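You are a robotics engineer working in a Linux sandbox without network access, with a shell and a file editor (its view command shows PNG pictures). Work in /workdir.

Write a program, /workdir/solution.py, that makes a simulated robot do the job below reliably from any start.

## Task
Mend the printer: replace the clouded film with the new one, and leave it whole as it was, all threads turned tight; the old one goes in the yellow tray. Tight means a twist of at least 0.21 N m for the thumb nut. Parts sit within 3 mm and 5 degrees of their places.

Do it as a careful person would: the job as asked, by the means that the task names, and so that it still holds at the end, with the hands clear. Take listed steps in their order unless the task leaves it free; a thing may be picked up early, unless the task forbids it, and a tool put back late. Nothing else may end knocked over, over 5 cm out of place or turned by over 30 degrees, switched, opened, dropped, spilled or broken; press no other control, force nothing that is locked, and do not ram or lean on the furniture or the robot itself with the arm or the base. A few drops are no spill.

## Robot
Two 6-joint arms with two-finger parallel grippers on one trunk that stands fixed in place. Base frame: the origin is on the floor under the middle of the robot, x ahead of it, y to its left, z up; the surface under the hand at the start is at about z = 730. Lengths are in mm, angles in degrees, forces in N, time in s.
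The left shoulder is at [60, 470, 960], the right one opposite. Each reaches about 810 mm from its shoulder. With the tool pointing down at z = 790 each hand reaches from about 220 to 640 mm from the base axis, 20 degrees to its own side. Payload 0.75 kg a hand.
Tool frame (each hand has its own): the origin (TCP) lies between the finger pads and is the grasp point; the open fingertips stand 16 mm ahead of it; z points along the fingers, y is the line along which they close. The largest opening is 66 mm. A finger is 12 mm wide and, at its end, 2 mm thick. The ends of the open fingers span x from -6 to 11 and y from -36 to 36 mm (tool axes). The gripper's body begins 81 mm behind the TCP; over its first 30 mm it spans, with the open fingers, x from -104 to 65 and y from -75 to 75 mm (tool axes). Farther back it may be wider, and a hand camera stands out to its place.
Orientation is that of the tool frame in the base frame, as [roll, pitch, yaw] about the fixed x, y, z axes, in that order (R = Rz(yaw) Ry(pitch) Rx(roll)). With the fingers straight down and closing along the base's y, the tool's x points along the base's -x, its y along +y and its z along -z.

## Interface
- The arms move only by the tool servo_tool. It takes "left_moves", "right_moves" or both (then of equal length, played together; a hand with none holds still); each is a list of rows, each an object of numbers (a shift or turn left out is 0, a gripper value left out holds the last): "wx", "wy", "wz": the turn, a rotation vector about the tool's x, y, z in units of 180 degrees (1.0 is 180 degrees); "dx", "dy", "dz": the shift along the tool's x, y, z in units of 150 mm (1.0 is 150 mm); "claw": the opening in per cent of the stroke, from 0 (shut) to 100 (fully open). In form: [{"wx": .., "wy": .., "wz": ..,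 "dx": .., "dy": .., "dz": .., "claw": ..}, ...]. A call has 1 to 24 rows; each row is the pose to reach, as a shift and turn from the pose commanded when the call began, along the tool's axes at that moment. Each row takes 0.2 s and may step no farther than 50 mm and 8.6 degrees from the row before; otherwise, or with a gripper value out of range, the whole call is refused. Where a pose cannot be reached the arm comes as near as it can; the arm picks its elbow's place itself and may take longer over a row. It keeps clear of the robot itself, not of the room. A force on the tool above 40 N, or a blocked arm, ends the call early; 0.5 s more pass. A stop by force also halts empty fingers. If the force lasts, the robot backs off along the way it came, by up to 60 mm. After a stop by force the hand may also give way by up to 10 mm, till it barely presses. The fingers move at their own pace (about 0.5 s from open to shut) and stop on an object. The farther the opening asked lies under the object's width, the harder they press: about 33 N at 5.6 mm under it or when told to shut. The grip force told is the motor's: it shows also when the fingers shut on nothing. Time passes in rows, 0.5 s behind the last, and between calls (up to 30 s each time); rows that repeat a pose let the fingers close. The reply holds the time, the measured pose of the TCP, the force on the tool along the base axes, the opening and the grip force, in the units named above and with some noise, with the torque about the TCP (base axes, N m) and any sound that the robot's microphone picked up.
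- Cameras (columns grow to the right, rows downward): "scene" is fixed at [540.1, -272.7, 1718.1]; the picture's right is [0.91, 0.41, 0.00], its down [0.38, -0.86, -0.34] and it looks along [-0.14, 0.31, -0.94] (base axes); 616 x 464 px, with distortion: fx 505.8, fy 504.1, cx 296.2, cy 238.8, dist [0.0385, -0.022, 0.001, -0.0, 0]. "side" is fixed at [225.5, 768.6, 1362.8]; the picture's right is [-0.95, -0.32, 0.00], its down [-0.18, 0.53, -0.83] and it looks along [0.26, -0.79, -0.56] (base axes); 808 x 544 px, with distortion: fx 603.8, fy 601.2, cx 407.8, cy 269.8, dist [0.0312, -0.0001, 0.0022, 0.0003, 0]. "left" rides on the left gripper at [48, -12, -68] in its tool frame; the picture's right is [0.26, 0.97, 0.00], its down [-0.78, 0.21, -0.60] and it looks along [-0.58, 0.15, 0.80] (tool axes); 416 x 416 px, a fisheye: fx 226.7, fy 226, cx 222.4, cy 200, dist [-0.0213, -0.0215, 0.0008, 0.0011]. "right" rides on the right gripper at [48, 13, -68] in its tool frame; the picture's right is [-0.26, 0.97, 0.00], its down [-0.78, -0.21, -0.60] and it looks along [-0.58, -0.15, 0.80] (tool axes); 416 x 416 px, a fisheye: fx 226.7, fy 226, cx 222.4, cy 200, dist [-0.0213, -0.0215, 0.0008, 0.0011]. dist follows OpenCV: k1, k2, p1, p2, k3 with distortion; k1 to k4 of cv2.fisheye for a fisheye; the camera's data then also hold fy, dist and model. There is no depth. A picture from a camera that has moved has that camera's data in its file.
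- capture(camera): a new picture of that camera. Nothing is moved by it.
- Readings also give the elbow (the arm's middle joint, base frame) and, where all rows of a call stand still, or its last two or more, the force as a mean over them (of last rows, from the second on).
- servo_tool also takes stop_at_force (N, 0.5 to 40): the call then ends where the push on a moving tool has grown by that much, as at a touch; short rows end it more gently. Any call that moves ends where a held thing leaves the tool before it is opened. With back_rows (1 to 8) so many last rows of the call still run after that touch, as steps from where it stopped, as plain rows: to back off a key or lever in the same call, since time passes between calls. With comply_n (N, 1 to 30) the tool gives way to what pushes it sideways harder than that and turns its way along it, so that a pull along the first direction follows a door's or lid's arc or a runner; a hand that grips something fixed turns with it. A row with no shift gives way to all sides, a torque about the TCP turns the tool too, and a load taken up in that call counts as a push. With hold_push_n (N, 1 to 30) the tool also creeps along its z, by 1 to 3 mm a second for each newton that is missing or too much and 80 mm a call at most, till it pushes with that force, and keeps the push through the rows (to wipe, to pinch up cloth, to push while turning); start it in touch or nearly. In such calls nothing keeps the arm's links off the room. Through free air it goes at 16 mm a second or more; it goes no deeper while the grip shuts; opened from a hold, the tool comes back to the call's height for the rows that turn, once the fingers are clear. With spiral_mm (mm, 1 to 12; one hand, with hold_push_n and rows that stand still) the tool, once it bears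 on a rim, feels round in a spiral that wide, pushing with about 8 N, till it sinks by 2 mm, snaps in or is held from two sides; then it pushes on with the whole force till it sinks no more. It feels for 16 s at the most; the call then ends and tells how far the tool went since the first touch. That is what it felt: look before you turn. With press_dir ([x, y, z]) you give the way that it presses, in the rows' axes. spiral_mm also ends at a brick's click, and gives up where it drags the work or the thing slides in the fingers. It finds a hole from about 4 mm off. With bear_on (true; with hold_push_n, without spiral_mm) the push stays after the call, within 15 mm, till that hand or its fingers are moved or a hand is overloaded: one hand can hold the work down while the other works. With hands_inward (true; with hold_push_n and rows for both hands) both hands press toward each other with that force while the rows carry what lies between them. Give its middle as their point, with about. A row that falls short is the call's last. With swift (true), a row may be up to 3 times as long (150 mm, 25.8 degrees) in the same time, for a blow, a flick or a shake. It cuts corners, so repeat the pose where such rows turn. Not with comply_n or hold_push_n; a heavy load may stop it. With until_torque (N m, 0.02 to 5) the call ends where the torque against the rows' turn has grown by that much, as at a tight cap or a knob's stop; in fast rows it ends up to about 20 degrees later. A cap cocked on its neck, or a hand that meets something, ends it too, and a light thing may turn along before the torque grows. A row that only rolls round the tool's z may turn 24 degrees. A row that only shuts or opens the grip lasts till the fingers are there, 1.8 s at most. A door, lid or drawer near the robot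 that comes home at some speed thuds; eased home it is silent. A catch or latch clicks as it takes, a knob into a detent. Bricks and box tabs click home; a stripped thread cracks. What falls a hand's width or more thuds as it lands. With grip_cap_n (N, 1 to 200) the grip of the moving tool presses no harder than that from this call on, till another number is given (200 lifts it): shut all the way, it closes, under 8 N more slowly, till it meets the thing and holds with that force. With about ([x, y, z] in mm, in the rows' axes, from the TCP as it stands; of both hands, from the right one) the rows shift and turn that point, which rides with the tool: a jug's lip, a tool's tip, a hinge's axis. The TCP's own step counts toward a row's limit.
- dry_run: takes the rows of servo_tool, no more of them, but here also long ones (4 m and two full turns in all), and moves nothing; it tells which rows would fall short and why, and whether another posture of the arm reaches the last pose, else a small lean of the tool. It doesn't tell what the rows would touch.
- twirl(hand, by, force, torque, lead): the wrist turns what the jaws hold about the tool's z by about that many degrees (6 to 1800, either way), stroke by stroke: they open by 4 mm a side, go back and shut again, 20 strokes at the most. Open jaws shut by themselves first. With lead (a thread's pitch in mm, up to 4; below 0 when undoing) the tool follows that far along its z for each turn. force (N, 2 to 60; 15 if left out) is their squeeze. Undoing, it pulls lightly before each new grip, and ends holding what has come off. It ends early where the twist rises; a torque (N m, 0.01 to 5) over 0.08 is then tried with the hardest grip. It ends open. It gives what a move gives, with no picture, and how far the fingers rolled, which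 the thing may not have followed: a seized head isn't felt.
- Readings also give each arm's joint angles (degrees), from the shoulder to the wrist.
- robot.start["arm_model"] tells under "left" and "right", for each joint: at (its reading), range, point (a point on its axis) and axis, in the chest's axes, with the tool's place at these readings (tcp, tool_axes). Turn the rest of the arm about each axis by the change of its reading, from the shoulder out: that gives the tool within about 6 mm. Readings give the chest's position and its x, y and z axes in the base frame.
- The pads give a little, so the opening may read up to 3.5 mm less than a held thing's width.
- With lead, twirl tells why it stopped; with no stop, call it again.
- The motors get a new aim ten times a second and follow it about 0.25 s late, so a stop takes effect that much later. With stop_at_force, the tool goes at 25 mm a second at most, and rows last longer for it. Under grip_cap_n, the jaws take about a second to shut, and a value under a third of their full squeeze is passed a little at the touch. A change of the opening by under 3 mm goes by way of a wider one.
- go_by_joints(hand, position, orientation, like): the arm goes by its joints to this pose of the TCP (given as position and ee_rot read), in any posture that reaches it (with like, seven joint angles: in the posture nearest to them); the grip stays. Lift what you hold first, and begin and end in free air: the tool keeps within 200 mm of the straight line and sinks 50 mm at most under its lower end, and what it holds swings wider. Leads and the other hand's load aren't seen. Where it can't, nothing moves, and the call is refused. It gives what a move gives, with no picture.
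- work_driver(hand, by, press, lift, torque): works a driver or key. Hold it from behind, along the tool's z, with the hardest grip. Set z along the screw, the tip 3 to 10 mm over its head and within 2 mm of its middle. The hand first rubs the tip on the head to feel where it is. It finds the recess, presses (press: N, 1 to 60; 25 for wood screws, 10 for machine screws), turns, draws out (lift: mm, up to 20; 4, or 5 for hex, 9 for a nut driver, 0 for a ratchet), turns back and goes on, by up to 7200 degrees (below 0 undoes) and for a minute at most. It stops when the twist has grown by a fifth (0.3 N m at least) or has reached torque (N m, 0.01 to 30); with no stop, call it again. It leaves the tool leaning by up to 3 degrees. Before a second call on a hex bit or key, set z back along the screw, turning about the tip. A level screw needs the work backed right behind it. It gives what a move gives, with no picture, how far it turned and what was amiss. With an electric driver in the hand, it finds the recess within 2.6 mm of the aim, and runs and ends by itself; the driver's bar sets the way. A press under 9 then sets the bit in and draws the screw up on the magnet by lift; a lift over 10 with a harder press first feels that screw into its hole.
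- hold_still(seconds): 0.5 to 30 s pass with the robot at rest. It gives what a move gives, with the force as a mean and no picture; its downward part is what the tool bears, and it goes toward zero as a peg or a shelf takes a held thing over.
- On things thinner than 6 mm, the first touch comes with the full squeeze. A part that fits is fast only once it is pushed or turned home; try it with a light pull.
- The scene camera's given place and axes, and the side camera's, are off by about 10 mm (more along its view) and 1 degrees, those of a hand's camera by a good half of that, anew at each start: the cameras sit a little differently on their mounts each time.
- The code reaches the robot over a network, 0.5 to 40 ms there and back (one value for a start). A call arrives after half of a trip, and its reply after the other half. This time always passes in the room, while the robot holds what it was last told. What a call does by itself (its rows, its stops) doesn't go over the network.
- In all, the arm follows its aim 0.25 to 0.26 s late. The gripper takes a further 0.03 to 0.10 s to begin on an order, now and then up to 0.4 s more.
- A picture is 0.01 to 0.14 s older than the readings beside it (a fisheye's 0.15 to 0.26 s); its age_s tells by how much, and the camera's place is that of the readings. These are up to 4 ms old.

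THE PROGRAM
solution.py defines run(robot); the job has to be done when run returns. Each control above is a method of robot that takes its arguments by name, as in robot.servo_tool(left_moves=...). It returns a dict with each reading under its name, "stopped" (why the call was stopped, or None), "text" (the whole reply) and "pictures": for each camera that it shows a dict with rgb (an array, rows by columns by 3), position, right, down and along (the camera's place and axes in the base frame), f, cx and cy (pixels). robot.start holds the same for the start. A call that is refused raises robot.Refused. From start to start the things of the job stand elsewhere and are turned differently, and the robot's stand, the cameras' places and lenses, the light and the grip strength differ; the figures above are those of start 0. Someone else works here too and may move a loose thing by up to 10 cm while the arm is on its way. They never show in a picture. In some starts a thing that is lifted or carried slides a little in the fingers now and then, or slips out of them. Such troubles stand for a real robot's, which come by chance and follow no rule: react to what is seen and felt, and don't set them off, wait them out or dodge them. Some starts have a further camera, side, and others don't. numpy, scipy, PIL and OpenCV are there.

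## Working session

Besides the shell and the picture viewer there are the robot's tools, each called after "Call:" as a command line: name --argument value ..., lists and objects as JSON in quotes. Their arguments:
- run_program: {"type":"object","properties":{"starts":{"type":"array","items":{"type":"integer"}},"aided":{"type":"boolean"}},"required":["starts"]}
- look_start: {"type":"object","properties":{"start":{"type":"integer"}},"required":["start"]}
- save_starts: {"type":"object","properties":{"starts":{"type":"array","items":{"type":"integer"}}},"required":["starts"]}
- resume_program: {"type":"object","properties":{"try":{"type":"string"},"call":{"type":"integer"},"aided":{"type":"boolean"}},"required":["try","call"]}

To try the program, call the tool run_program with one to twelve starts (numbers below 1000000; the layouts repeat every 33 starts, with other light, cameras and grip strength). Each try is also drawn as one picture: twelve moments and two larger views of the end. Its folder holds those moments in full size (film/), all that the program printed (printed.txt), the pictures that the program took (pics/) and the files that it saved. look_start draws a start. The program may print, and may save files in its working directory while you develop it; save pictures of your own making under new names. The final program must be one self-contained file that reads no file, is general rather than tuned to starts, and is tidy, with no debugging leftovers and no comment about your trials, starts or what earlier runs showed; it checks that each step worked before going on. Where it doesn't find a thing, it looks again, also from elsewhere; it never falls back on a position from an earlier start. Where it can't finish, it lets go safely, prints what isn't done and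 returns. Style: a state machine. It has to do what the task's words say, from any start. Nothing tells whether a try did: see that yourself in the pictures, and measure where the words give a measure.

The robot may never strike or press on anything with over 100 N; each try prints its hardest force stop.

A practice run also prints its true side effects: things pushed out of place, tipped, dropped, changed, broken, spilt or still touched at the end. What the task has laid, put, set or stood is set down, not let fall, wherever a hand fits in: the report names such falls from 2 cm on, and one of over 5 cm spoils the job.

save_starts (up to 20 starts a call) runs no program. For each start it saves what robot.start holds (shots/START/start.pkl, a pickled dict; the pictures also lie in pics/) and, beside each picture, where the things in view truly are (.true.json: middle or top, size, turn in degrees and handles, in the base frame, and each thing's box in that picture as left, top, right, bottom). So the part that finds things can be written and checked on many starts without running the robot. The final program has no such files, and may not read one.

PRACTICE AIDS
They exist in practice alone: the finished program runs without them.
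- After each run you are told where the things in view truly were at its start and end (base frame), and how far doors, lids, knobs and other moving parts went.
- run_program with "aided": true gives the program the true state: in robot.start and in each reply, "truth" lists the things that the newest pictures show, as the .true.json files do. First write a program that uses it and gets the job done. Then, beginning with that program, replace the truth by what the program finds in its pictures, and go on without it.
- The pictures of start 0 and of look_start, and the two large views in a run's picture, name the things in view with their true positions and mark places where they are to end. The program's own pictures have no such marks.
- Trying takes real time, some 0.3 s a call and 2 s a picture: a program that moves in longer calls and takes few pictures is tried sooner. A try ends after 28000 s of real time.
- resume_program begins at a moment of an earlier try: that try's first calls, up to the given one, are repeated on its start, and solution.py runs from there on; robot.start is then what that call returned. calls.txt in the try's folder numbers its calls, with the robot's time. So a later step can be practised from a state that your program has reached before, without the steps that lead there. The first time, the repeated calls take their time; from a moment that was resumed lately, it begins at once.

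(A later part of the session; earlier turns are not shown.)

```bash
cd /workdir && cat build.sh && wc -l src/*.py && cat src/10_geom.py src/20_shapes.py
```

```text
#!/bin/bash
# build.sh [resume-file]
cd /workdir; cat src/*.py > solution.py
if [ -n "$1" ]; then echo "RESUME = '$1'" >> solution.py; fi
python3 -m pyflakes solution.py 2>/dev/null | head; python3 -c "exec(open('/workdir/solution.py').read())"; date
  139 src/10_geom.py
  128 src/20_shapes.py
  305 src/30_vision.py
  262 src/40_arm.py
   46 src/45_grips.py
  332 src/50_world.py
  193 src/60_plan.py
  493 src/70_job.py
   60 src/90_dbg.py
 1958 total
from collections import Counter, namedtuple
from contextlib import suppress
from functools import lru_cache
from itertools import chain, product

import cv2
import numpy as np
from scipy.spatial.transform import Rotation
import pickle, time, sys  #DBG
np.set_printoptions(precision=2, suppress=True, linewidth=250)  #DBG
LOG = {'calls': 0, 'n': 0, 't': 0}  #DBG
def trace(*a): print('[%d %.0fs]' % (LOG['calls'], LOG['t']), *a, file=LOG.get('f') or sys.stdout, flush=True)  #DBG

# ---------------------------------------------------------------------------
# Poses (4 x 4 matrices, mm and degrees)
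# ---------------------------------------------------------------------------


def pose(rotation, position):
    T = np.eye(4)
    T[:3, :3], T[:3, 3] = rotation, position
    return T


def inv(T):
    return pose(T[:3, :3].T, -T[:3, :3].T @ T[:3, 3])


def apply(T, points):
    return np.asarray(points, float) @ T[:3, :3].T + T[:3, 3]


def twist(x):
    """The pose for a shift x[:3] and a rotation vector x[3:]."""
    return pose(cv2.Rodrigues(np.radians(np.array(x[3:], float)))[0], x[:3])


def untwist(T):
    return np.r_[T[:3, 3], Rotation.from_matrix(T[:3, :3]).as_rotvec(degrees=True)]


def shift(x=0.0, y=0.0, z=0.0):
    return pose(np.eye(3), (x, y, z))


def turn_x(angle):
    return twist([0, 0, 0, angle, 0, 0])


def turn_y(angle):
    return twist([0, 0, 0, 0, angle, 0])


def turn_z(angle):
    return twist([0, 0, 0, 0, 0, angle])


def wrap(angle):
    return (angle + 180) % 360 - 180


def norm(v):
    return np.linalg.norm(v, axis=-1)


def lean_of(T):
    """The level rotation vector that tips the vertical into T's z axis."""
    z = T[:3, 2]
    side = np.hypot(z[0], z[1])
    return np.array([-z[1], z[0], 0]) * np.degrees(np.arctan2(side, z[2])) / max(side, 1e-9)


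def leaned(lean):
    return twist(np.r_[0, 0, 0, lean])


def tilt_of(T):
    return np.degrees(np.arccos(np.clip(T[2, 2], -1, 1)))


def yaw_of(T):
    return np.degrees(np.arctan2(T[1, 0] - T[0, 1], T[0, 0] + T[1, 1]))


def levelled(T, z=None):
    return shift(T[0, 3], T[1, 3], T[2, 3] if z is None else z) @ turn_z(yaw_of(T))


def slopes(function, size, step=0.01):
    """The Jacobian at zero of a function of a vector."""
    at_zero = function(np.zeros(size))
    return np.array([function(d) - at_zero for d in np.eye(size) * step]).T / step


def block(xs, ys, zs):
    return np.array([(x, y, z) for x in xs for y in ys for z in zs], float)


DOWN = turn_y(180)

# ---------------------------------------------------------------------------
# Arm kinematics
# ---------------------------------------------------------------------------

UPPER_ARM, UPPER_BEND, FOREARM, HAND = 305.85, 11.23, 300.0, 199.7
JOINT_LOW = np.array([-170, -100, 24, -150, 12, -171])
JOINT_HIGH = np.array([170, 66, 172, 150, 122, 171])


def joint_margin(q):
    return min((q - JOINT_LOW).min(), (JOINT_HIGH - q).min())


class Chain:
    """Waist, shoulder, elbow and a three-joint wrist."""

    def __init__(self, shoulder, sense):
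        self.shoulder, self.sense = np.array(shoulder, float), sense

    def forward(self, q):
        s = self.sense
        return (shift(*self.shoulder) @ turn_z(s * q[0]) @ turn_y(q[1] + UPPER_BEND) @ shift(z=UPPER_ARM)
                @ turn_y(q[2] - UPPER_BEND) @ shift(z=FOREARM)
                @ turn_z(s * q[3]) @ turn_y(q[4]) @ turn_z(s * q[5]) @ shift(z=HAND))

    def inverse(self, T):
        x, y, z = T[:3, 3] - HAND * T[:3, 2] - self.shoulder
        cosine = (x * x + y * y + z * z - UPPER_ARM ** 2 - FOREARM ** 2) / (2 * UPPER_ARM * FOREARM)
        elbow = np.arccos(np.clip(cosine, -1, 1))
        upper = (np.arctan2(np.hypot(x, y), z)
                 - np.arctan2(FOREARM * np.sin(elbow), UPPER_ARM + FOREARM * np.cos(elbow)))
        waist, upper, elbow = np.degrees([np.arctan2(y, x), upper, elbow])
        R = (turn_z(waist) @ turn_y(upper + elbow))[:3, :3].T @ T[:3, :3]
        a, b, c = np.degrees([np.arctan2(R[1, 2], R[0, 2]), np.arccos(np.clip(R[2, 2], -1, 1)),
                              np.arctan2(R[2, 1], -R[2, 0])])
        s = self.sense
        return np.array([s * waist, upper - UPPER_BEND, elbow + UPPER_BEND, s * a, b, s * c])


# ---------------------------------------------------------------------------
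# Shapes of the things. The printer's frame has its origin on the deck midway
# between the studs, x toward the tower and y along the studs; each part has
# its origin in the middle of its underside and the same axes when mounted.
# ---------------------------------------------------------------------------

OTHER, RED, BLUE, BLACK, CREAM, STEEL, WHITE, GREEN, YELLOW, HOLE, UNSURE = range(11)


class Shape:
    """A body made of upright prisms: (outline, bottom, top, material)."""

    def __init__(self, *prisms):
        self.prisms = prisms
        normals, offsets, first, edges = [], [], [], []
        for outline, bottom, top, _ in prisms:
            along = np.roll(outline, -1, 0) - outline
            outward = np.c_[along[:, 1], -along[:, 0]] / norm(along)[:, None]
            first.append(len(normals))
            normals += [(a, b, 0) for a, b in outward] + [(0, 0, 1), (0, 0, -1)]
            offsets += list((outward * outline).sum(1)) + [top, -bottom]
            low, high = (np.c_[outline, np.full(len(outline), z)] for z in (bottom, top))
            edges += [np.stack(ends, 1) for ends in
                      ((low, np.roll(low, -1, 0)), (high, np.roll(high, -1, 0)), (low, high))]
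        self.normals, self.offsets, self.first = np.array(normals, float), np.array(offsets, float), first
        self.edges = np.concatenate(edges)
        self.materials = np.array([p[3] for p in prisms])
        self.hulls = [np.concatenate([np.c_[p[0], np.full(len(p[0]), z)] for z in p[1:3]]) for p in prisms]
        self.points = dotted(self.edges, 12)
        self.low, self.high = self.points.min(0), self.points.max(0)
        self.middle = (self.low + self.high) / 2

    def hulls_of(self, material):
        return [hull for hull, m in zip(self.hulls, self.materials) if m == material]

    def tipped(self, tilt, bearing):
        """Its pose when tipped toward a bearing, with its middle over the same spot and its lowest point at z = 0."""
        T = turn_z(bearing) @ turn_y(tilt) @ turn_z(-bearing)
        return shift(*(self.middle - apply(T, self.middle))[:2], -apply(T, self.points)[:, 2].min()) @ T

    def cast(self, T, rays):
        """Distance and material that camera rays meet, with the body at T in the camera's frame."""
        rate = rays @ T[:3, :3] @ self.normals.T
        rate[np.abs(rate) < 1e-9] = 1e-9
        t = (self.offsets - self.normals @ inv(T)[:3, 3]) / rate
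        enter = np.maximum.reduceat(np.where(rate < 0, t, -np.inf), self.first, 1)
        leave = np.minimum.reduceat(np.where(rate > 0, t, np.inf), self.first, 1)
        enter[(enter > leave) | (enter < 0)] = np.inf
        return enter.min(1), np.where(np.isfinite(enter.min(1)), self.materials[enter.argmin(1)], OTHER)

    def distance(self, T, points, most=30.0):
        """A lower bound of the points' distance from the body at T (negative inside), up to most."""
        points = apply(inv(T), points)
        points = points[((points > self.low - most) & (points < self.high + most)).all(1)]
        if not len(points):
            return most
        return np.maximum.reduceat(points @ self.normals.T - self.offsets, self.first, 1).min()


def dotted(edges, gap):
    """Points along edges, at most gap apart."""
    points = np.concatenate([np.linspace(a, b, int(norm(b - a) / gap) + 2) for a, b in edges])
    return np.unique(points.round(1), axis=0)


def box(x0, x1, y0, y1, bottom, top, material):
    return np.array([(x0, y0), (x1, y0), (x1, y1), (x0, y1)], float), bottom, top, material


def disc(x, y, radius, bottom, top, material, sides=12):
    a = np.arange(sides) * 2 * np.pi / sides
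    return np.c_[x + radius * np.cos(a), y + radius * np.sin(a)], bottom, top, material


def ring(x_out, y_out, x_in, y_in, *rest):
    return [box(-x_out, -x_in, -y_out, y_out, *rest), box(x_in, x_out, -y_out, y_out, *rest),
            box(-x_in, x_in, y_in, y_out, *rest), box(-x_in, x_in, -y_out, -y_in, *rest)]


TABLE, DECK, STUD_Y, STUD_TOP, FILM_TOP, FRAME_TOP = 730.0, 60.0, 86.0, 42.0, 6.0, 32.0
TAB = Shape(box(-68, -48, -16.7, 16.7, 0, 20, BLUE))
CARRIER = [*ring(48, 98, 38, 64, 1.8, 6, BLUE), *ring(48, 98, 44, 72, 0, 1.8, BLUE), *TAB.prisms]
NEW_FILM = Shape(*CARRIER)
OLD_FILM = Shape(*CARRIER, box(-38, 38, -64, 64, 0, 1.8, CREAM))
FRAME = Shape(*ring(46.8, 73.9, 38.7, 64.4, 0, 26, BLACK),
              box(-13.9, 13.9, 73.9, 98, 0, 26, BLACK), box(-13.9, 13.9, -98, -73.9, 0, 26, BLACK),
              *[disc(0, y, 4, 25, 26.02, HOLE) for y in (-STUD_Y, STUD_Y)])
NUT = Shape(disc(0, 0, 14, 5, 20, RED), disc(0, 0, 9, 0, 5, YELLOW), disc(0, 0, 3.1, -0.02, 20.02, BLACK))
FLATS = range(15, 360, 30)
NUT_ON_ITS_SIDE = [NUT.tipped(90, flat) for flat in FLATS]
TRAY = Shape(*ring(78.5, 118.5, 74, 114, 0, 24, YELLOW), box(-74, 74, -114, 114, 0, 4, YELLOW))
PRINTER = Shape(box(-70.5, 114.3, -104, 104, -3, 0, STEEL), box(-72, 116.7, -106, 106, -58, -3, WHITE),
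                box(92.5, 111.2, -21.6, 21.6, 0, 155, BLACK),
                box(76, 94, -18, 18, 118, 148, UNSURE), box(86, 94, -6, 6, 0, 155, UNSURE),
                *[disc(0, y, 3.2, 0, STUD_TOP, UNSURE, 6) for y in (-STUD_Y, STUD_Y)])
SCREEN = Shape(box(-35, 35, -61.5, 61.5, -1, 0.2, BLACK))
# Space to keep out of: the robot's platform (base frame), and the leaflet and all else behind the printer.
PLATFORM = Shape(box(-200, 178, -800, 800, 600, 836, UNSURE))
BACKDROP = [Shape(box(150, 600, -70, 800, -60, 210, UNSURE)), Shape(box(300, 600, -800, -70, -60, 210, UNSURE))]
ROOM_AT_TAB = Shape(box(-90, -48, -20, 20, 0, 20, UNSURE))

# One finger in the tool's frame, with y counted from its pad: cross-sections
# (z, x from, x to, y from, y to) and three straight edges of its outline.
FINGER = np.array([(16, -0.5, 8.5, 0, 2.5), (-25, -15.5, 16, 4, 22.5), (-36, -19, 20, 5, 23),
                   (-40.5, -21, 24, 5.5, 40.5), (-54.5, -25, 22.5, 7, 33), (-80, -20, 14, 8.5, 33)])
FINGER_EDGES = np.array([[(2.47, -0.15, 16.69), (-3.02, 0.16, 14.11)],
                         [(-4.18, 0.76, 8.14), (-24.36, 6.48, -48.52)],
                         [(9.40, 4.24, 11.46), (15.72, 17.61, -19.11)]])


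# The rest of the hand: the fingers' rail, the camera, the housing opposite to it and the wrist.
HAND_BLOCKS = [block((-30, 35), (-75, 75), (-125, -79)), block((30, 68), (-28, 28), (-100, -58)),
               block((-102, -30), (-21, 21), (-135, -96)), block((-112, -100), (-21, 21), (-135, -108)),
               block((-32, 32), (-36, 36), (-230, -125))]


def finger_hulls(width):
    corners = np.array([[(x, y + width / 2, s[0]) for x in s[1:3] for y in s[3:]] for s in FINGER])
    return [corners[i:i + 2].reshape(-1, 3) * (1, side, 1) for side in (-1, 1) for i in range(len(FINGER) - 1)]


@lru_cache
def hand_points(width):
    """Points on the edges of the hand, for keeping it clear of things."""
    pairs = [(i, i | bit) for i in range(8) for bit in (1, 2, 4) if not i & bit]
    return dotted([(h[i], h[j]) for h in finger_hulls(width) + HAND_BLOCKS for i, j in pairs], 12)
```

```bash
cd /workdir && cat src/30_vision.py
```

```text
# ---------------------------------------------------------------------------
# Pictures
# ---------------------------------------------------------------------------

MAT_BRIGHTNESS = 135
# Hue and its tolerance, least saturation and least value.
COLOURS = {GREEN: (150, 28, 0.16, 48), CREAM: (55, 25, 0.11, 130), YELLOW: (52, 14, 0.42, 50),
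           BLUE: (215, 22, 0.3, 35), RED: (3, 16, 0.36, 40)}
TELLING = (RED, BLUE, BLACK, CREAM, YELLOW)
CELL = 3.0
GRID = np.stack(np.meshgrid(np.arange(150, 780, CELL), np.arange(-660, 660, CELL), indexing="ij"), -1)

# CONTRAST[a, b] weighs red, green and blue so that material a comes out above b.
CONTRAST = np.zeros((UNSURE + 1, UNSURE + 1, 3), np.float32)
for _a, _others, _weights in [
        (RED, [OTHER, GREEN, BLUE, BLACK, CREAM, STEEL, WHITE, YELLOW], (1, -1, 0)),
        (BLUE, [OTHER, GREEN, BLACK, CREAM, STEEL, WHITE, YELLOW], (-0.4, -0.6, 1)),
        (BLACK, [CREAM, STEEL, WHITE, YELLOW], (-1 / 3, -1 / 3, -1 / 3)),
        (BLACK, [OTHER], (0.8, -1.5, 0)),
        (BLACK, [GREEN], (1.3, -1.3, 0)),
        (HOLE, [BLACK], (-1 / 3, -1 / 3, -1 / 3)),
        (YELLOW, [OTHER, GREEN, STEEL, WHITE], (1, 0, -1))]:
    CONTRAST[_a, _others], CONTRAST[_others, _a] = _weights, np.negative(_weights)


def sample(image, pixels):
    p = pixels.astype(np.float32)
    return cv2.remap(image, p[..., 0], p[..., 1], cv2.INTER_LINEAR)


def smoothed(rgb):
    return cv2.GaussianBlur(np.asarray(rgb, np.float32), (0, 0), 0.7) + 0.5


def tint_of(image, guess=None):
    """A picture's colour cast, from what is grey in it; without a guess, most of it has to be grey."""
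    tint, unclipped = np.ones(3, np.float32) if guess is None else guess, image.max(2) < 240
    for most in (1.0, 0.3, 0.12)[guess is not None:]:
        _, saturation, value = cv2.split(cv2.cvtColor(image / tint, cv2.COLOR_RGB2HSV))
        grey = image[(saturation < most) & (value > 30) & unclipped]
        if len(grey) > 500:
            tint = np.median(grey / grey[:, 1:2], axis=0)
    return tint


class View:
    """One picture: its lens, its colours sorted into materials, and the camera's pose."""

    def __init__(self, picture, tint):
        self.focal = np.array([picture["f"], picture.get("fy", picture["f"])])
        self.centre = np.array([picture["cx"], picture["cy"]])
        self.dist = np.array(picture.get("dist", np.zeros(5)))
        self.fisheye = picture.get("model") == "fisheye"
        axes = np.array([picture[k] for k in ("right", "down", "along")]).T
        self.pose = pose(Rotation.from_matrix(axes).as_matrix(), picture["position"])
        self.image = self.balanced(smoothed(picture["rgb"]), tint)
        self.labels = self.labelled(self.image)
        self.over_mat = cv2.blur(np.float32(self.labels == GREEN), (21, 21)) > 0.1
        rows, columns = self.labels.shape
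        self.pixels = np.stack(np.meshgrid(np.arange(columns), np.arange(rows)), -1)
        self.hide([])

    @staticmethod
    def balanced(image, tint):
        """The picture without its colour cast, and with its brightness set by the green mat."""
        image = image / tint_of(image, tint)
        mat = image[View.labelled(image) == GREEN, 1]
        return image * np.float32(MAT_BRIGHTNESS / np.percentile(mat, 70)) if len(mat) > 500 else image

    @staticmethod
    def labelled(image):
        hue, saturation, value = cv2.split(cv2.cvtColor(image, cv2.COLOR_RGB2HSV))
        labels = np.where(value < 80, BLACK, OTHER).astype(np.uint8)
        for material, (middle, span, least_saturation, least_value) in COLOURS.items():
            labels[(np.abs(wrap(hue - middle)) < span) & (saturation > least_saturation) & (value > least_value)] = material
        return labels

    def covered(self, hulls):
        """The pixels that convex bodies (base frame) cover."""
        mask = np.zeros(self.labels.shape, np.uint8)
        mix = np.linspace(0, 1, 6)[:, None, None, None]
        for hull in hulls:
            corners = apply(inv(self.pose), hull)
            points = (corners[:, None] * mix + corners[None] * (1 - mix)).reshape(-1, 3)
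            points = points[points[:, 2] > (0.05 if self.fisheye else 0.6) * norm(points)]
            if len(points):
                cv2.fillConvexPoly(mask, cv2.convexHull(np.round(self.project(points)).astype(np.int32)), 1)
        return mask > 0

    def hide(self, hulls):
        """Rule out convex bodies; self.free is each pixel's distance to what is ruled out."""
        seen = np.zeros(self.labels.shape, np.uint8)
        seen[2:-2, 2:-2] = 1
        if self.fisheye:
            seen[norm(self.pixels - self.centre) > 1.025 * self.focal[0]] = 0
        seen[self.covered(hulls)] = 0
        self.free = cv2.distanceTransform(seen, cv2.DIST_L2, 3)

    def from_above(self, image, height):
        """What an image of this view shows on a level plane, cell by cell of the grid."""
        return self.at(image, self.project(apply(inv(self.pose), np.dstack([GRID, np.full(GRID.shape[:2], height)]))))

    def stretch(self, radius):
        k, s = self.dist, radius * radius
        return 1 + s * (k[0] + s * (k[1] + (s * (k[2] + s * k[3]) if self.fisheye else 0)))

    def project(self, points):
        side = np.hypot(points[..., 0], points[..., 1]) + 1e-9
        radius = np.arctan2(side, points[..., 2])
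        radius = np.minimum(radius, 1.6) if self.fisheye else np.tan(np.minimum(radius, 1.0))
        return points[..., :2] * (radius * self.stretch(radius) / side)[..., None] * self.focal + self.centre

    def rays(self, pixels):
        xy = (pixels - self.centre) / self.focal
        radius = side = norm(xy) + 1e-9
        for _ in range(8):
            radius = np.minimum(side / self.stretch(radius), 1.6)
        angle = radius if self.fisheye else np.arctan(radius)
        return np.concatenate([xy * (np.sin(angle) / side)[..., None], np.cos(angle)[..., None]], -1)

    def at(self, image, pixels):
        p = np.clip(np.round(pixels).astype(int), 0, np.array(image.shape[1::-1]) - 1)
        return image[p[..., 1], p[..., 0]]

    def across(self, points, directions):
        """Pixels of points on edges, and the unit normals of those edges in the picture."""
        pixels = self.project(points)
        along = self.project(points + directions * 1e-4) - pixels
        along /= norm(along)[:, None] + 1e-12
        return pixels, np.c_[along[:, 1], -along[:, 0]]

    def find_edges(self, pixels, normals, weights, reach):
        """Where the weighted colour drops, within reach along each normal; and whether it does."""
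        t = np.arange(-reach - 3, reach + 3.1, 0.5)
        line = pixels[:, None] + normals[:, None] * t[:, None]
        colour = sample(self.image, line)
        value, light = (colour * weights[:, None]).sum(2), colour.mean(2)
        drop = (value[:, :-4] - value[:, 4:]) * (sample(self.free, line)[:, 2:-2] > 2)
        share = drop / (np.maximum(light[:, :-4], light[:, 4:]) + 15)
        t = t[2:-2]
        peak = (drop[:, 4:-4] >= drop[:, 3:-5]) & (drop[:, 4:-4] > drop[:, 5:-3])
        score = peak * share[:, 4:-4] * np.exp(-0.5 * (t[4:-4] / reach) ** 2)
        row, best = np.arange(len(pixels)), score.argmax(1) + 4
        near = best[:, None] + np.arange(-4, 5)
        mass = np.maximum(drop[row[:, None], near] - 0.5 * drop[row, best][:, None], 1e-6)
        found = pixels + normals * ((mass * t[near]).sum(1) / mass.sum(1))[:, None]
        return found, (score.max(1) > 0) & (share[row, best] > 0.08)


def cast(bodies, rays):
    depth, material = np.full(len(rays), np.inf), np.zeros(len(rays), int)
    for shape, T in bodies:
        d, m = shape.cast(T, rays)
        material, depth = np.where(d < depth, m, material), np.minimum(d, depth)
    return depth, material


def visible_edges(view, shape, T, bodies, gap=4):
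    """Points of a shape's edges where the picture should change from one material to another."""
    ends = apply(T, shape.edges)
    length = norm(ends[:, 1] - ends[:, 0]) * view.focal[0] / np.maximum(norm(ends.mean(1)), 40)
    count = np.round(length / gap + 0.3).astype(int)
    edge = np.repeat(np.arange(len(count)), count)
    part = (np.arange(len(edge)) - np.repeat(np.cumsum(count) - count, count) + 0.5) / count[edge]
    direction = ends[edge, 1] - ends[edge, 0]
    points = ends[edge, 0] + direction * part[:, None]
    pixels, normals = view.across(points, direction)
    keep = (points[:, 2] > 5) & (view.at(view.free, pixels) > 4)
    points, pixels, normals = points[keep], pixels[keep], normals[keep]
    if not len(points):
        return points, pixels, normals, np.zeros((0, 3))
    beside = view.rays(pixels[:, None] + normals[:, None] * np.array([-2.5, -0.02, 0.02, 2.5])[:, None])
    depth, material = (a.reshape(-1, 4) for a in cast(bodies, beside.reshape(-1, 3)))
    material[(material == OTHER) & view.at(view.over_mat, pixels)[:, None]] = GREEN
    weights = CONTRAST[material[:, 1], material[:, 2]]
    keep = ((np.abs(depth[:, 1:3].min(1) - norm(points)) < 1 + 0.004 * norm(points)) & weights.any(1)
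            & (material[:, 0] == material[:, 1]) & (material[:, 2] == material[:, 3]))
    return points[keep], pixels[keep], normals[keep], weights[keep]


def solve_pose(view, T, points, found, normals, scale, guess, belief):
    """Move T so that its points lie on the found edges; belief is the information on the guess."""
    for _ in range(4):
        seen = apply(T, points)
        pixels = view.project(seen)
        miss = ((pixels - found) * normals).sum(1)
        rate = np.stack([((view.project(seen + 0.01 * axis) - pixels) * normals).sum(1) * 100
                         for axis in T[:3, :3].T], 1)
        J = np.c_[rate, np.radians(np.cross(points, rate))]
        weight = 1 / (1 + (miss / scale) ** 2) ** 2 / max(scale, 1.0) ** 2
        information = J.T @ (J * weight[:, None])
        pull = J.T @ (weight * miss) + belief @ untwist(inv(guess) @ T)
        T = T @ twist(-np.linalg.solve(information + belief, pull))
    return T, miss, information


def spread(sigmas, frame=np.eye(4)):
    """The information on a body's pose that may shift and turn by sigmas in a frame fixed to it."""
    J = slopes(lambda d: untwist(inv(frame) @ twist(d) @ frame), 6) / np.array(sigmas)[:, None]
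    return J.T @ J


class Fit:
    """The pose (base frame) at which a group of shapes best matches the picture's edges."""

    def __init__(self, view, group, guess, belief, others, reach=6, start=None):
        camera = inv(view.pose)
        others = [(shape, camera @ T) for shape, T in others]
        T = camera @ (guess if start is None else start)
        self.pose, self.quality, self.count, self.expected = guess, 0.0, 0, 0
        for reach in [r for r in (20, 14, 9, 6, 4, 3, 2, 2) if r <= reach]:
            bodies = [(shape, T @ place) for shape, place in group]
            lists = [visible_edges(view, *body, bodies + others) for body in bodies]
            points, pixels, normals, weights = (np.concatenate(a) for a in zip(*lists))
            if len(points) < 8:
                return
            found, ok = view.find_edges(pixels, normals, weights, reach)
            T, miss, self.information = solve_pose(view, T, apply(inv(T), points[ok]), found[ok], normals[ok],
                                                   reach / 2, camera @ guess, belief)
        self.pose, self.count, self.expected = view.pose @ T, int((np.abs(miss) < 1.2).sum()), len(points)
        self.quality = self.count / self.expected


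def agreement(view, bodies, others, material):
    """Of the pixels where bodies should show a material, the share that does."""
    camera = inv(view.pose)
    pixels = view.pixels[view.covered([apply(T, h) for shape, T in bodies for h in shape.hulls]) & (view.free > 0)]
    pixels = pixels[::1 + len(pixels) // 1500]
    if not len(pixels):
        return 0.0
    own, other = (cast([(shape, camera @ T) for shape, T in group], view.rays(pixels)) for group in (bodies, others))
    pixels = pixels[(own[1] == material) & (own[0] < other[0] + 3)]
    return (view.at(view.labels, pixels) == material).sum() / (len(pixels) + 5)


def propose(view, group, floor, period, hidden=False, area=True, count=3):
    """Level poses on a floor at which a group of shapes covers its own colours, the best first."""
    half, far = 42, 1e5
    line = np.arange(-half, half + 1) * CELL
    material = cast([(shape, shift(z=-far) @ T) for shape, T in group], block(line, line, [-far]) / far)[1]
    materials = [m for m in TELLING if (material == m).sum() > 10]
    yaws = np.arange(0.0, period, 6 if period > 30 else 30)
    scores = np.zeros((len(yaws), *GRID.shape[:2]), np.float32)
    for m in materials:
        inside = np.float32(material == m).reshape(len(line), -1)
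        around = cv2.dilate(inside, np.ones((7, 7))) - inside
        kernel = (inside / inside.sum() - around / around.sum()) / len(materials)
        height = np.median([apply(T, hull)[:, 2].mean() for shape, T in group for hull in shape.hulls_of(m)])
        seen = view.from_above(np.where((view.free == 0) | hidden, UNSURE, view.labels), floor + height)
        seen = np.float32((seen == m) + 0.15 * (seen == UNSURE))
        for score, yaw in zip(scores, yaws):
            turned = cv2.warpAffine(kernel, cv2.getRotationMatrix2D((half, half), yaw, 1), kernel.shape)
            score += cv2.filter2D(seen, -1, turned, borderType=cv2.BORDER_CONSTANT) * area
    for _ in range(count):
        k, i, j = np.unravel_index(scores.argmax(), scores.shape)
        if scores[k, i, j] < 0.2:
            return
        LOG['score'] = scores[k, i, j]  #DBG
        yield shift(*GRID[i, j], floor) @ turn_z(yaws[k])
        apart = np.abs((yaws - yaws[k] + period / 2) % period - period / 2)
        scores[apart < 45, max(i - 8, 0):i + 9, max(j - 8, 0):j + 9] = 0


def aim_roughly(view, bodies, span=9):
    """The turn about the camera (base frame) that best lays the bodies over their colours."""
    rays = view.rays(view.pixels[::4, ::4].reshape(-1, 2))
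    material = cast([(shape, inv(view.pose) @ T) for shape, T in bodies], rays)[1]
    keep = np.flatnonzero(np.isin(material, TELLING))
    keep = keep[::1 + len(keep) // 1000]
    rays, material = rays[keep], material[keep]
    weight = 1 / np.sqrt(np.bincount(material, minlength=1)[material])

    def score(turn):
        pixels = view.project(apply(turn, rays))
        return weight @ np.where(view.at(view.free, pixels) > 0, view.at(view.labels, pixels) == material, 0.4)

    angles = np.arange(-span, span + 1)
    best = max((leaned([a, b, c]) for a in angles for b in angles for c in (-8, -4, 0, 4, 8)), key=score)
    return view.pose @ best @ inv(view.pose)


def fit_mount(shots, nominal):
    """The camera's pose on the tool, from pictures (view, opening) of the fingers; and the fit's quality."""
    best = nominal, 0.0
    for ahead in (0, 12, -12):
        T = inv(nominal @ shift(z=ahead))
        for reach in (24, 24, 14, 8, 4, 3):
            lists = []
            for view, width in shots:
                for side in (-1, 1):
                    for (a, b), count, way in zip(FINGER_EDGES, (6, 30, 20), (-side, -side, side)):
                        points = (np.linspace(a, b, count) + (0, width / 2, 0)) * (1, side, 1)
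                        pixels, normals = view.across(apply(T, points), T[:3, :3] @ ((b - a) * (1, side, 1)) * way)
                        dark = np.tile(CONTRAST[WHITE, BLACK], (count, 1))
                        lists.append((points, *view.find_edges(pixels, -normals, dark, reach), normals))
            points, found, ok, normals = (np.concatenate(a) for a in zip(*lists))
            T, miss, _ = solve_pose(view, T, points[ok], found[ok], normals[ok], reach / 2,
                                    inv(nominal), spread((8, 8, 8, 0.8, 0.8, 0.8)))
        best = max(best, (inv(T), (np.abs(miss) < 0.8).sum() / len(ok)), key=lambda b: b[1])
        if best[1] > 0.9:
            break
    return best
```

```bash
cd /workdir && cat src/40_arm.py src/45_grips.py
```

```text
# ---------------------------------------------------------------------------
# Moving an arm
# ---------------------------------------------------------------------------

FULL_OPEN = 66.0
# For each joint, in degrees: how far its command must lie below or above its reading before it moves,
# what sag and friction add to that for each metre of reach, and the least step that is worth asking for.
FRICTION_BAND = np.array([[-0.13, -0.53, -0.55, -0.18, -0.35, -0.15], [0.16, 0.65, 0.15, 0.15, 0.24, 0.2]])
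BAND_PER_METRE = np.array([[0, -4.5, 0, 0, 0, 0], [0, -2.0, 0, 0, 0, 0]])
LEAST_STEP = np.array([0.04, 0.1, 0.05, 0.03, 0.03, 0.05])
# With a straighter elbow than this, the joints' friction alone reads as a force that stops the arm.
STIFF_ELBOW = 39


class Trouble(Exception):
    """A step did not work."""


def eased(count):
    """Shares of a way, for about so many rows, starting and ending slowly."""
    count = int(np.ceil(max(count, 0.1)))
    paces = np.r_[1.0] if count == 1 else np.r_[0.5, np.ones(count - 1), 0.5, 0.15]
    return np.cumsum(paces) / paces.sum()


class Arm:
    """One arm. Poses are true ones: the readings corrected by what the hand's camera has shown."""

    def __init__(self, link, name):
        self.link, self.name = link, name
        model = link.reading["arm_model"][name]
        self.chain = Chain(np.add(link.reading["chest position"], model["point"][1]), np.sign(model["axis"][0][2]))
        self.side = 1 if name == "left" else -1
        self.error = np.zeros(6)
        self.mount = None
        self.read()
        self.extra_lead = np.zeros((2, 6))
        self.guess_command()

    def get(self, key):
        return self.link.reading[f"{self.name}_{key}"]

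    def read(self):
        """Join the joint readings with the finer reading of the tool's position."""
        q = np.delete(np.array(self.get("joint angles"), float), 2)
        J = slopes(lambda d: self.chain.forward(q + d)[:3, 3], 6)
        miss = self.get("position") - self.chain.forward(q)[:3, 3]
        self.q = q + J.T @ np.linalg.solve(J @ J.T + 6 * np.eye(3), miss)
        self.width = self.get("gripper_width")

    @property
    def pose(self):
        return self.pose_at(self.q)

    def pose_at(self, q):
        return self.chain.forward(q + self.error)

    def joints_for(self, T):
        return wrap(self.chain.inverse(T) - self.error)

    def drawn_in(self, T):
        """Joint angles for a pose, drawn toward the shoulder until the elbow is bent enough to move freely."""
        inward = (self.chain.shoulder - T[:3, 3])[:2]
        for distance in range(0, 200, 3):
            q = self.joints_for(shift(*inward * distance / norm(inward)) @ T)
            if q[2] > STIFF_ELBOW:
                break
        return q

    def band(self, q):
        reach = norm((apply(self.chain.forward(q), (0, 0, -HAND / 2)) - self.chain.shoulder)[:2])
        return FRICTION_BAND + BAND_PER_METRE * reach / 1000 + self.extra_lead

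    def guess_command(self):
        self.command, self.command_known = self.q + np.clip(0, *self.band(self.q)), False

    def fix_command(self):
        """Rows count from the commanded pose, which is never told; go_by_joints sets it outright."""
        if not self.command_known:
            T = self.chain.forward(self.command)
            self.link.call("go_by_joints", hand=self.name, position=T[:3, 3].tolist(),
                           orientation=Rotation.from_matrix(T[:3, :3]).as_euler("xyz", degrees=True).tolist(),
                           like=np.insert(self.command, 2, 0).tolist())
            self.command_known = True

    def send(self, commands, width):
        """Play joint commands as rows of servo_tool, after setting the opening if one is given."""
        steps, swift = [self.command] * (width is not None), False
        for last, q in zip([self.command] + commands, commands):
            x = untwist(inv(self.chain.forward(last)) @ self.chain.forward(q))
            size = max(norm(x[:3]) / 48, norm(x[3:]) / 8.3)
            swift = swift or size > 1
            steps += list(np.linspace(last, q, int(size / 3) + 2)[1:])
        for i in range(0, len(steps), 24):
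            origin, rows = inv(self.chain.forward(self.command)), []
            for self.command in steps[i:i + 24]:
                x = untwist(origin @ self.chain.forward(self.command)) / (150, 150, 150, 180, 180, 180)
                rows.append(dict(zip(("dx", "dy", "dz", "wx", "wy", "wz"), x.round(7).tolist())))
            if width is not None and i == 0:
                rows[0]["claw"] = float(np.clip(100 * width / FULL_OPEN, 0, 100))
            stopped = self.link.call("servo_tool", swift=bool(swift), **{self.name + "_moves": rows})["stopped"]
            if stopped:
                self.guess_command()
                raise Trouble(stopped)

    def drive(self, path, rest=0, free=True, width=None):
        """Go through joint angles, leading each joint by its friction; in free air, adapt that lead."""
        dev_drop(self, path)  #DBG
        commands, first, last, way = [], self.q, self.q, np.zeros(6)
        for q in path:
            if joint_margin(q) < -5:
                trace('beyond reach', q, self.chain.forward(q)[:3, 3])  #DBG
                raise Trouble(f"a pose lies beyond the {self.name} arm's reach")
            moves = (np.abs(q - last) > LEAST_STEP) | ((q - last) * way > 0)
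            way, last = np.where(moves, np.sign(q - last), way), np.where(moves, q, last)
            low, high = self.band(q)
            commands.append(last + (low + high) / 2 + way * (high - low) / 2)
        self.send(commands + commands[-1:] * rest, width)
        LOG.setdefault('moves', []).append((LOG['calls'], self.name, free, first, last, self.q, way, self.extra_lead.copy(), len(path), rest))  #DBG
        if np.abs(last - first).max() > 3:
            self.extra_lead *= 0.5
        elif free:
            self.extra_lead = np.clip(self.extra_lead + 0.4 * (last - self.q) * [way < 0, way > 0], -0.4, 0.4)

    def through(self, corners, pace, turn):
        """Rows of joint angles along straight lines between corners, at so many mm and degrees a row."""
        steps = [untwist(inv(self.pose_at(a)) @ self.pose_at(a + (b - a) / 10)) * 10 for a, b in zip(corners, corners[1:])]
        rows = np.cumsum([0] + [max(norm(x[:3]) / pace, norm(x[3:]) / turn, 1e-6) for x in steps])
        return np.array([np.interp(eased(rows[-1]) * rows[-1], rows, angles) for angles in np.transpose(corners)]).T

    def move(self, T, pace=15.0, **options):
        """Go straight to a pose close by, at so many mm a row."""
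        start = self.pose
        x = untwist(inv(start) @ T)
        shares = eased(max(norm(x[:3]) / pace, norm(x[3:]) / 6))
        self.drive([self.joints_for(start @ twist(x * f)) for f in shares], **options)

    def rise(self, height, **options):
        self.move(shift(z=height) @ self.pose, **options)

    def slide(self, height, step, most_lag=5):
        """Go up or down in steps for as long as the hand follows; tell whether it got there.

        On the way up it steers against the arm's sag, which would cant a part on its studs.
        """
        start, steer = self.pose, np.zeros(6)
        for z in np.linspace(0, height, int(np.ceil(abs(height) / step)) + 1)[1:]:
            self.move(self.pose_at(self.joints_for(shift(z=z) @ start) + steer), pace=5, free=False)
            reached = self.pose[2, 3] - start[2, 3]
            trace('   slide %.1f lag %.1f' % (z, (z - reached) * np.sign(height)), (self.pose - start)[:2, 3], untwist(self.pose @ inv(start))[3:], self.get('contact_force'))  #DBG
            if globals().get('WATCH') and height > 0: watch(self)  #DBG
            if (z - reached) * np.sign(height) > most_lag:
                return False
            if height > 0:
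                steer += 0.6 * (self.joints_for(shift(z=reached) @ start) - self.q)
        return True

    def stir(self, T, radius, roll=0.0):
        """Keep pressing while the wrist takes the tool round a pose in a spiral, rocking it about the vertical."""
        start = self.pose

        def offset(A):
            return np.r_[(A - start)[:2, 3], yaw_of(A @ inv(start))]

        phase = np.arange(0, 7 * radius, np.pi / 4)
        size = np.interp(phase, (0, phase[-4], phase[-1]), (1 / radius, 1, 0))
        spiral = np.array([radius * np.cos(phase), radius * np.sin(phase), roll * np.sin(0.6 * phase)]) * size
        J = slopes(lambda d: offset(self.pose_at(self.q + np.r_[0, 0, 0, d])), 3)
        turns = np.linalg.solve(J, spiral + offset(T)[:, None]).T
        leads = np.where(np.diff(turns, axis=0, prepend=0) < 0, *self.band(self.q)[:, 3:])
        self.send([np.r_[self.command[:3], wrist] for wrist in self.q[3:] + turns + leads], None)

    def feel_for_hole(self):
        """The robot's own search, which presses harder than stir."""
        self.link.call("servo_tool", hold_push_n=4, spiral_mm=4, press_dir=(-self.pose[2, :3]).tolist(),
                       **{self.name + "_moves": [{"dz": 0}] * 2})
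        self.guess_command()
        self.fix_command()

    def settle(self, T, side=0.6, height=1.5, roll=None, point=(0, 0, 0)):
        """Creep up on a pose in free air; the wrist, which sticks least, makes the last small steps."""
        def miss(q):
            A = self.pose_at(q)
            return np.r_[apply(A, point) - apply(T, point), untwist(A @ inv(T))[3:]] / allowed

        allowed = np.array([side, side, height, 0.8, 0.8, roll or 0.7 * side])
        for _ in range(5):
            left = miss(self.q)
            if np.abs(left).max() < 1:
                break
            J = slopes(lambda d: miss(self.q + np.r_[0, 0, 0, d]), 3)
            change = -np.linalg.lstsq(J, left, rcond=None)[0]
            if np.abs(left + J @ change).max() < 0.9:
                self.drive([self.q + np.r_[0, 0, 0, change]])
            else:
                self.move(T)
        trace('   settled', _, miss(self.q) * allowed)  #DBG

    def set_opening(self, width, rest=0):
        self.send([self.command] * rest, width)

    def grips(self, width):
        return width - 4 < self.width < width + 3 and self.get("grip_force") > 8

    def relax(self):
        """Stop pressing on whatever the hand touches."""
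        self.drive([self.q], free=False)

    def hulls(self):
        """Convex bodies (base frame) that cover the hand and the arm."""
        joint = block(*[(-45, 45)] * 3)
        bones = [apply(self.pose, (0, 0, -HAND)), self.get("elbow"), self.chain.shoulder]
        return ([apply(self.pose, h) for h in finger_hulls(self.width) + HAND_BLOCKS]
                + [np.r_[joint + a, joint + b] for a, b in zip(bones, bones[1:])])


class Link:
    """The robot, its latest readings and its two arms."""

    def __init__(self, robot):
        self.robot, self.reading = robot, dict(robot.start)
        self.arms = [Arm(self, "left"), Arm(self, "right")]
        self.tints = {camera: tint_of(smoothed(picture["rgb"])) for camera, picture in robot.start["pictures"].items()}
        self.scene_camera = None

    def arm_near(self, point):
        return min(self.arms, key=lambda arm: norm(arm.chain.shoulder - point))

    def call(self, control, **arguments):
        try:
            reply = getattr(self.robot, control)(**arguments)
        except self.robot.Refused as refusal:
            raise Trouble(f"{control} was refused: {refusal}") from None
        LOG['calls'] += 1; LOG['t'] = reply.get('time', LOG['t'])  #DBG
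        if LOG.get('f'): pickle.dump((LOG['calls'], control, arguments, {k: v for k, v in reply.items() if k not in ('pictures', 'truth')}, {a.name: a.command for a in self.arms}), open('raw.pkl', 'ab'))  #DBG
        if reply.get('truth'): LOG['truth'] = reply['truth']  #DBG
        extra = [l for l in reply['text'].split('\n') if not l.startswith(('left_', 'right_', 'time', 'chest', 'taken', 'stops so')) and 'joints allow' not in l]  #DBG
        if extra: trace('  reply', control, extra)  #DBG
        if "time" in reply:
            self.reading.update(reply)
            for arm in self.arms:
                arm.read()
        return reply

    def capture(self, camera, mounted=True):
        """A view with the robot itself ruled out."""
        picture = self.call("capture", camera=camera)["pictures"][camera]
        view = View(picture, self.tints.get(camera))
        view.n = LOG['calls']; view.picture = picture; view.camera = camera  #DBG
        if camera == "scene" and self.scene_camera is not None:
            view.pose = self.scene_camera
        hulls = []
        for arm in self.arms:
            if arm.name != camera:
                hulls += arm.hulls()
            elif mounted:
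                view.pose = arm.pose @ arm.mount
                hulls += [apply(arm.pose, h) for h in finger_hulls(arm.width)]
        view.hide(hulls)
        return view


# ---------------------------------------------------------------------------
# Grips
# ---------------------------------------------------------------------------

PAD = np.array([3.0, 0.0, 13.5])
NUT_WIDTH = 27.0
# tool is the tool's pose in the thing's frame.
Grip = namedtuple("Grip", "tool width cost")


def pinch(x, y, height, yaw, lean, width, cost=0.0, pad=PAD[0]):
    """A grip across a width at (x, y) of a thing, with the fingertips down to a height, leaning about the pads."""
    tip = 2.5 * abs(np.cos(np.radians(lean))) + 4.5 * abs(np.sin(np.radians(lean)))
    tool = shift(x, y, height + tip) @ turn_z(yaw) @ turn_y(-lean) @ DOWN @ shift(-pad, 0, -PAD[2])
    return Grip(tool, width, cost + (lean / 15) ** 2)


def backed_off(tool, distance):
    """A tool pose raised so that the fingers keep their distance from what lies between them."""
    way = np.array([0, 0, 1]) - tool[2, 1] * tool[:3, 1]
    return shift(*way * distance / norm(way)) @ tool


def sets_down(tool):
    """Whether a tool pose is one for setting a thing down."""
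    return tilt_of(tool @ DOWN) < 55 and abs(tool[2, 1]) < 0.2


def nut_grip(yaw, lean, firm=False):
    """On the wrist's axis, a nut is turned by one joint alone; in the middle of the pads, it is held more firmly."""
    return pinch(0, 0, 7.5, yaw, lean, NUT_WIDTH, pad=2.5 if lean or firm else 0.0)


LEANS = (0, 10, -10, 20, -20, 30, -30, 40, -40, 50)
# The steep leans are for a nut that lies on its side or upside down.
NUT_GRIPS = ([nut_grip(yaw, lean) for yaw in FLATS for lean in LEANS]
             + [pinch(0, 0, 6.5, yaw, lean, NUT_WIDTH) for yaw in FLATS for lean in (45, -45, 90, -90, 135, -135)])
# The frame is taken off its middle, toward the camera, which then sees one of its ends.
FRAME_GRIPS = [pinch(x, y, height, yaw, lean, 8, cost) for x in (-42.8, 42.8) for y, yaw in ((30, -90), (-30, 90))
               for height, cost in ((5, 0), (14, 1.5)) for lean in LEANS]
FRAME_GRIPS += [pinch(x, y, 5, yaw, lean, 9.5, cost=20) for x in (-27, 27) for y in (-69.2, 69.2)
                for yaw in (0, 180) for lean in LEANS]
FILM_GRIPS = [pinch(-58, 0, 9, yaw, lean, width, cost) for lean in LEANS
              for yaw, width, cost in ((-90, 20, 0), (90, 20, 0), (0, 33.4, 5), (180, 33.4, 5))]
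```

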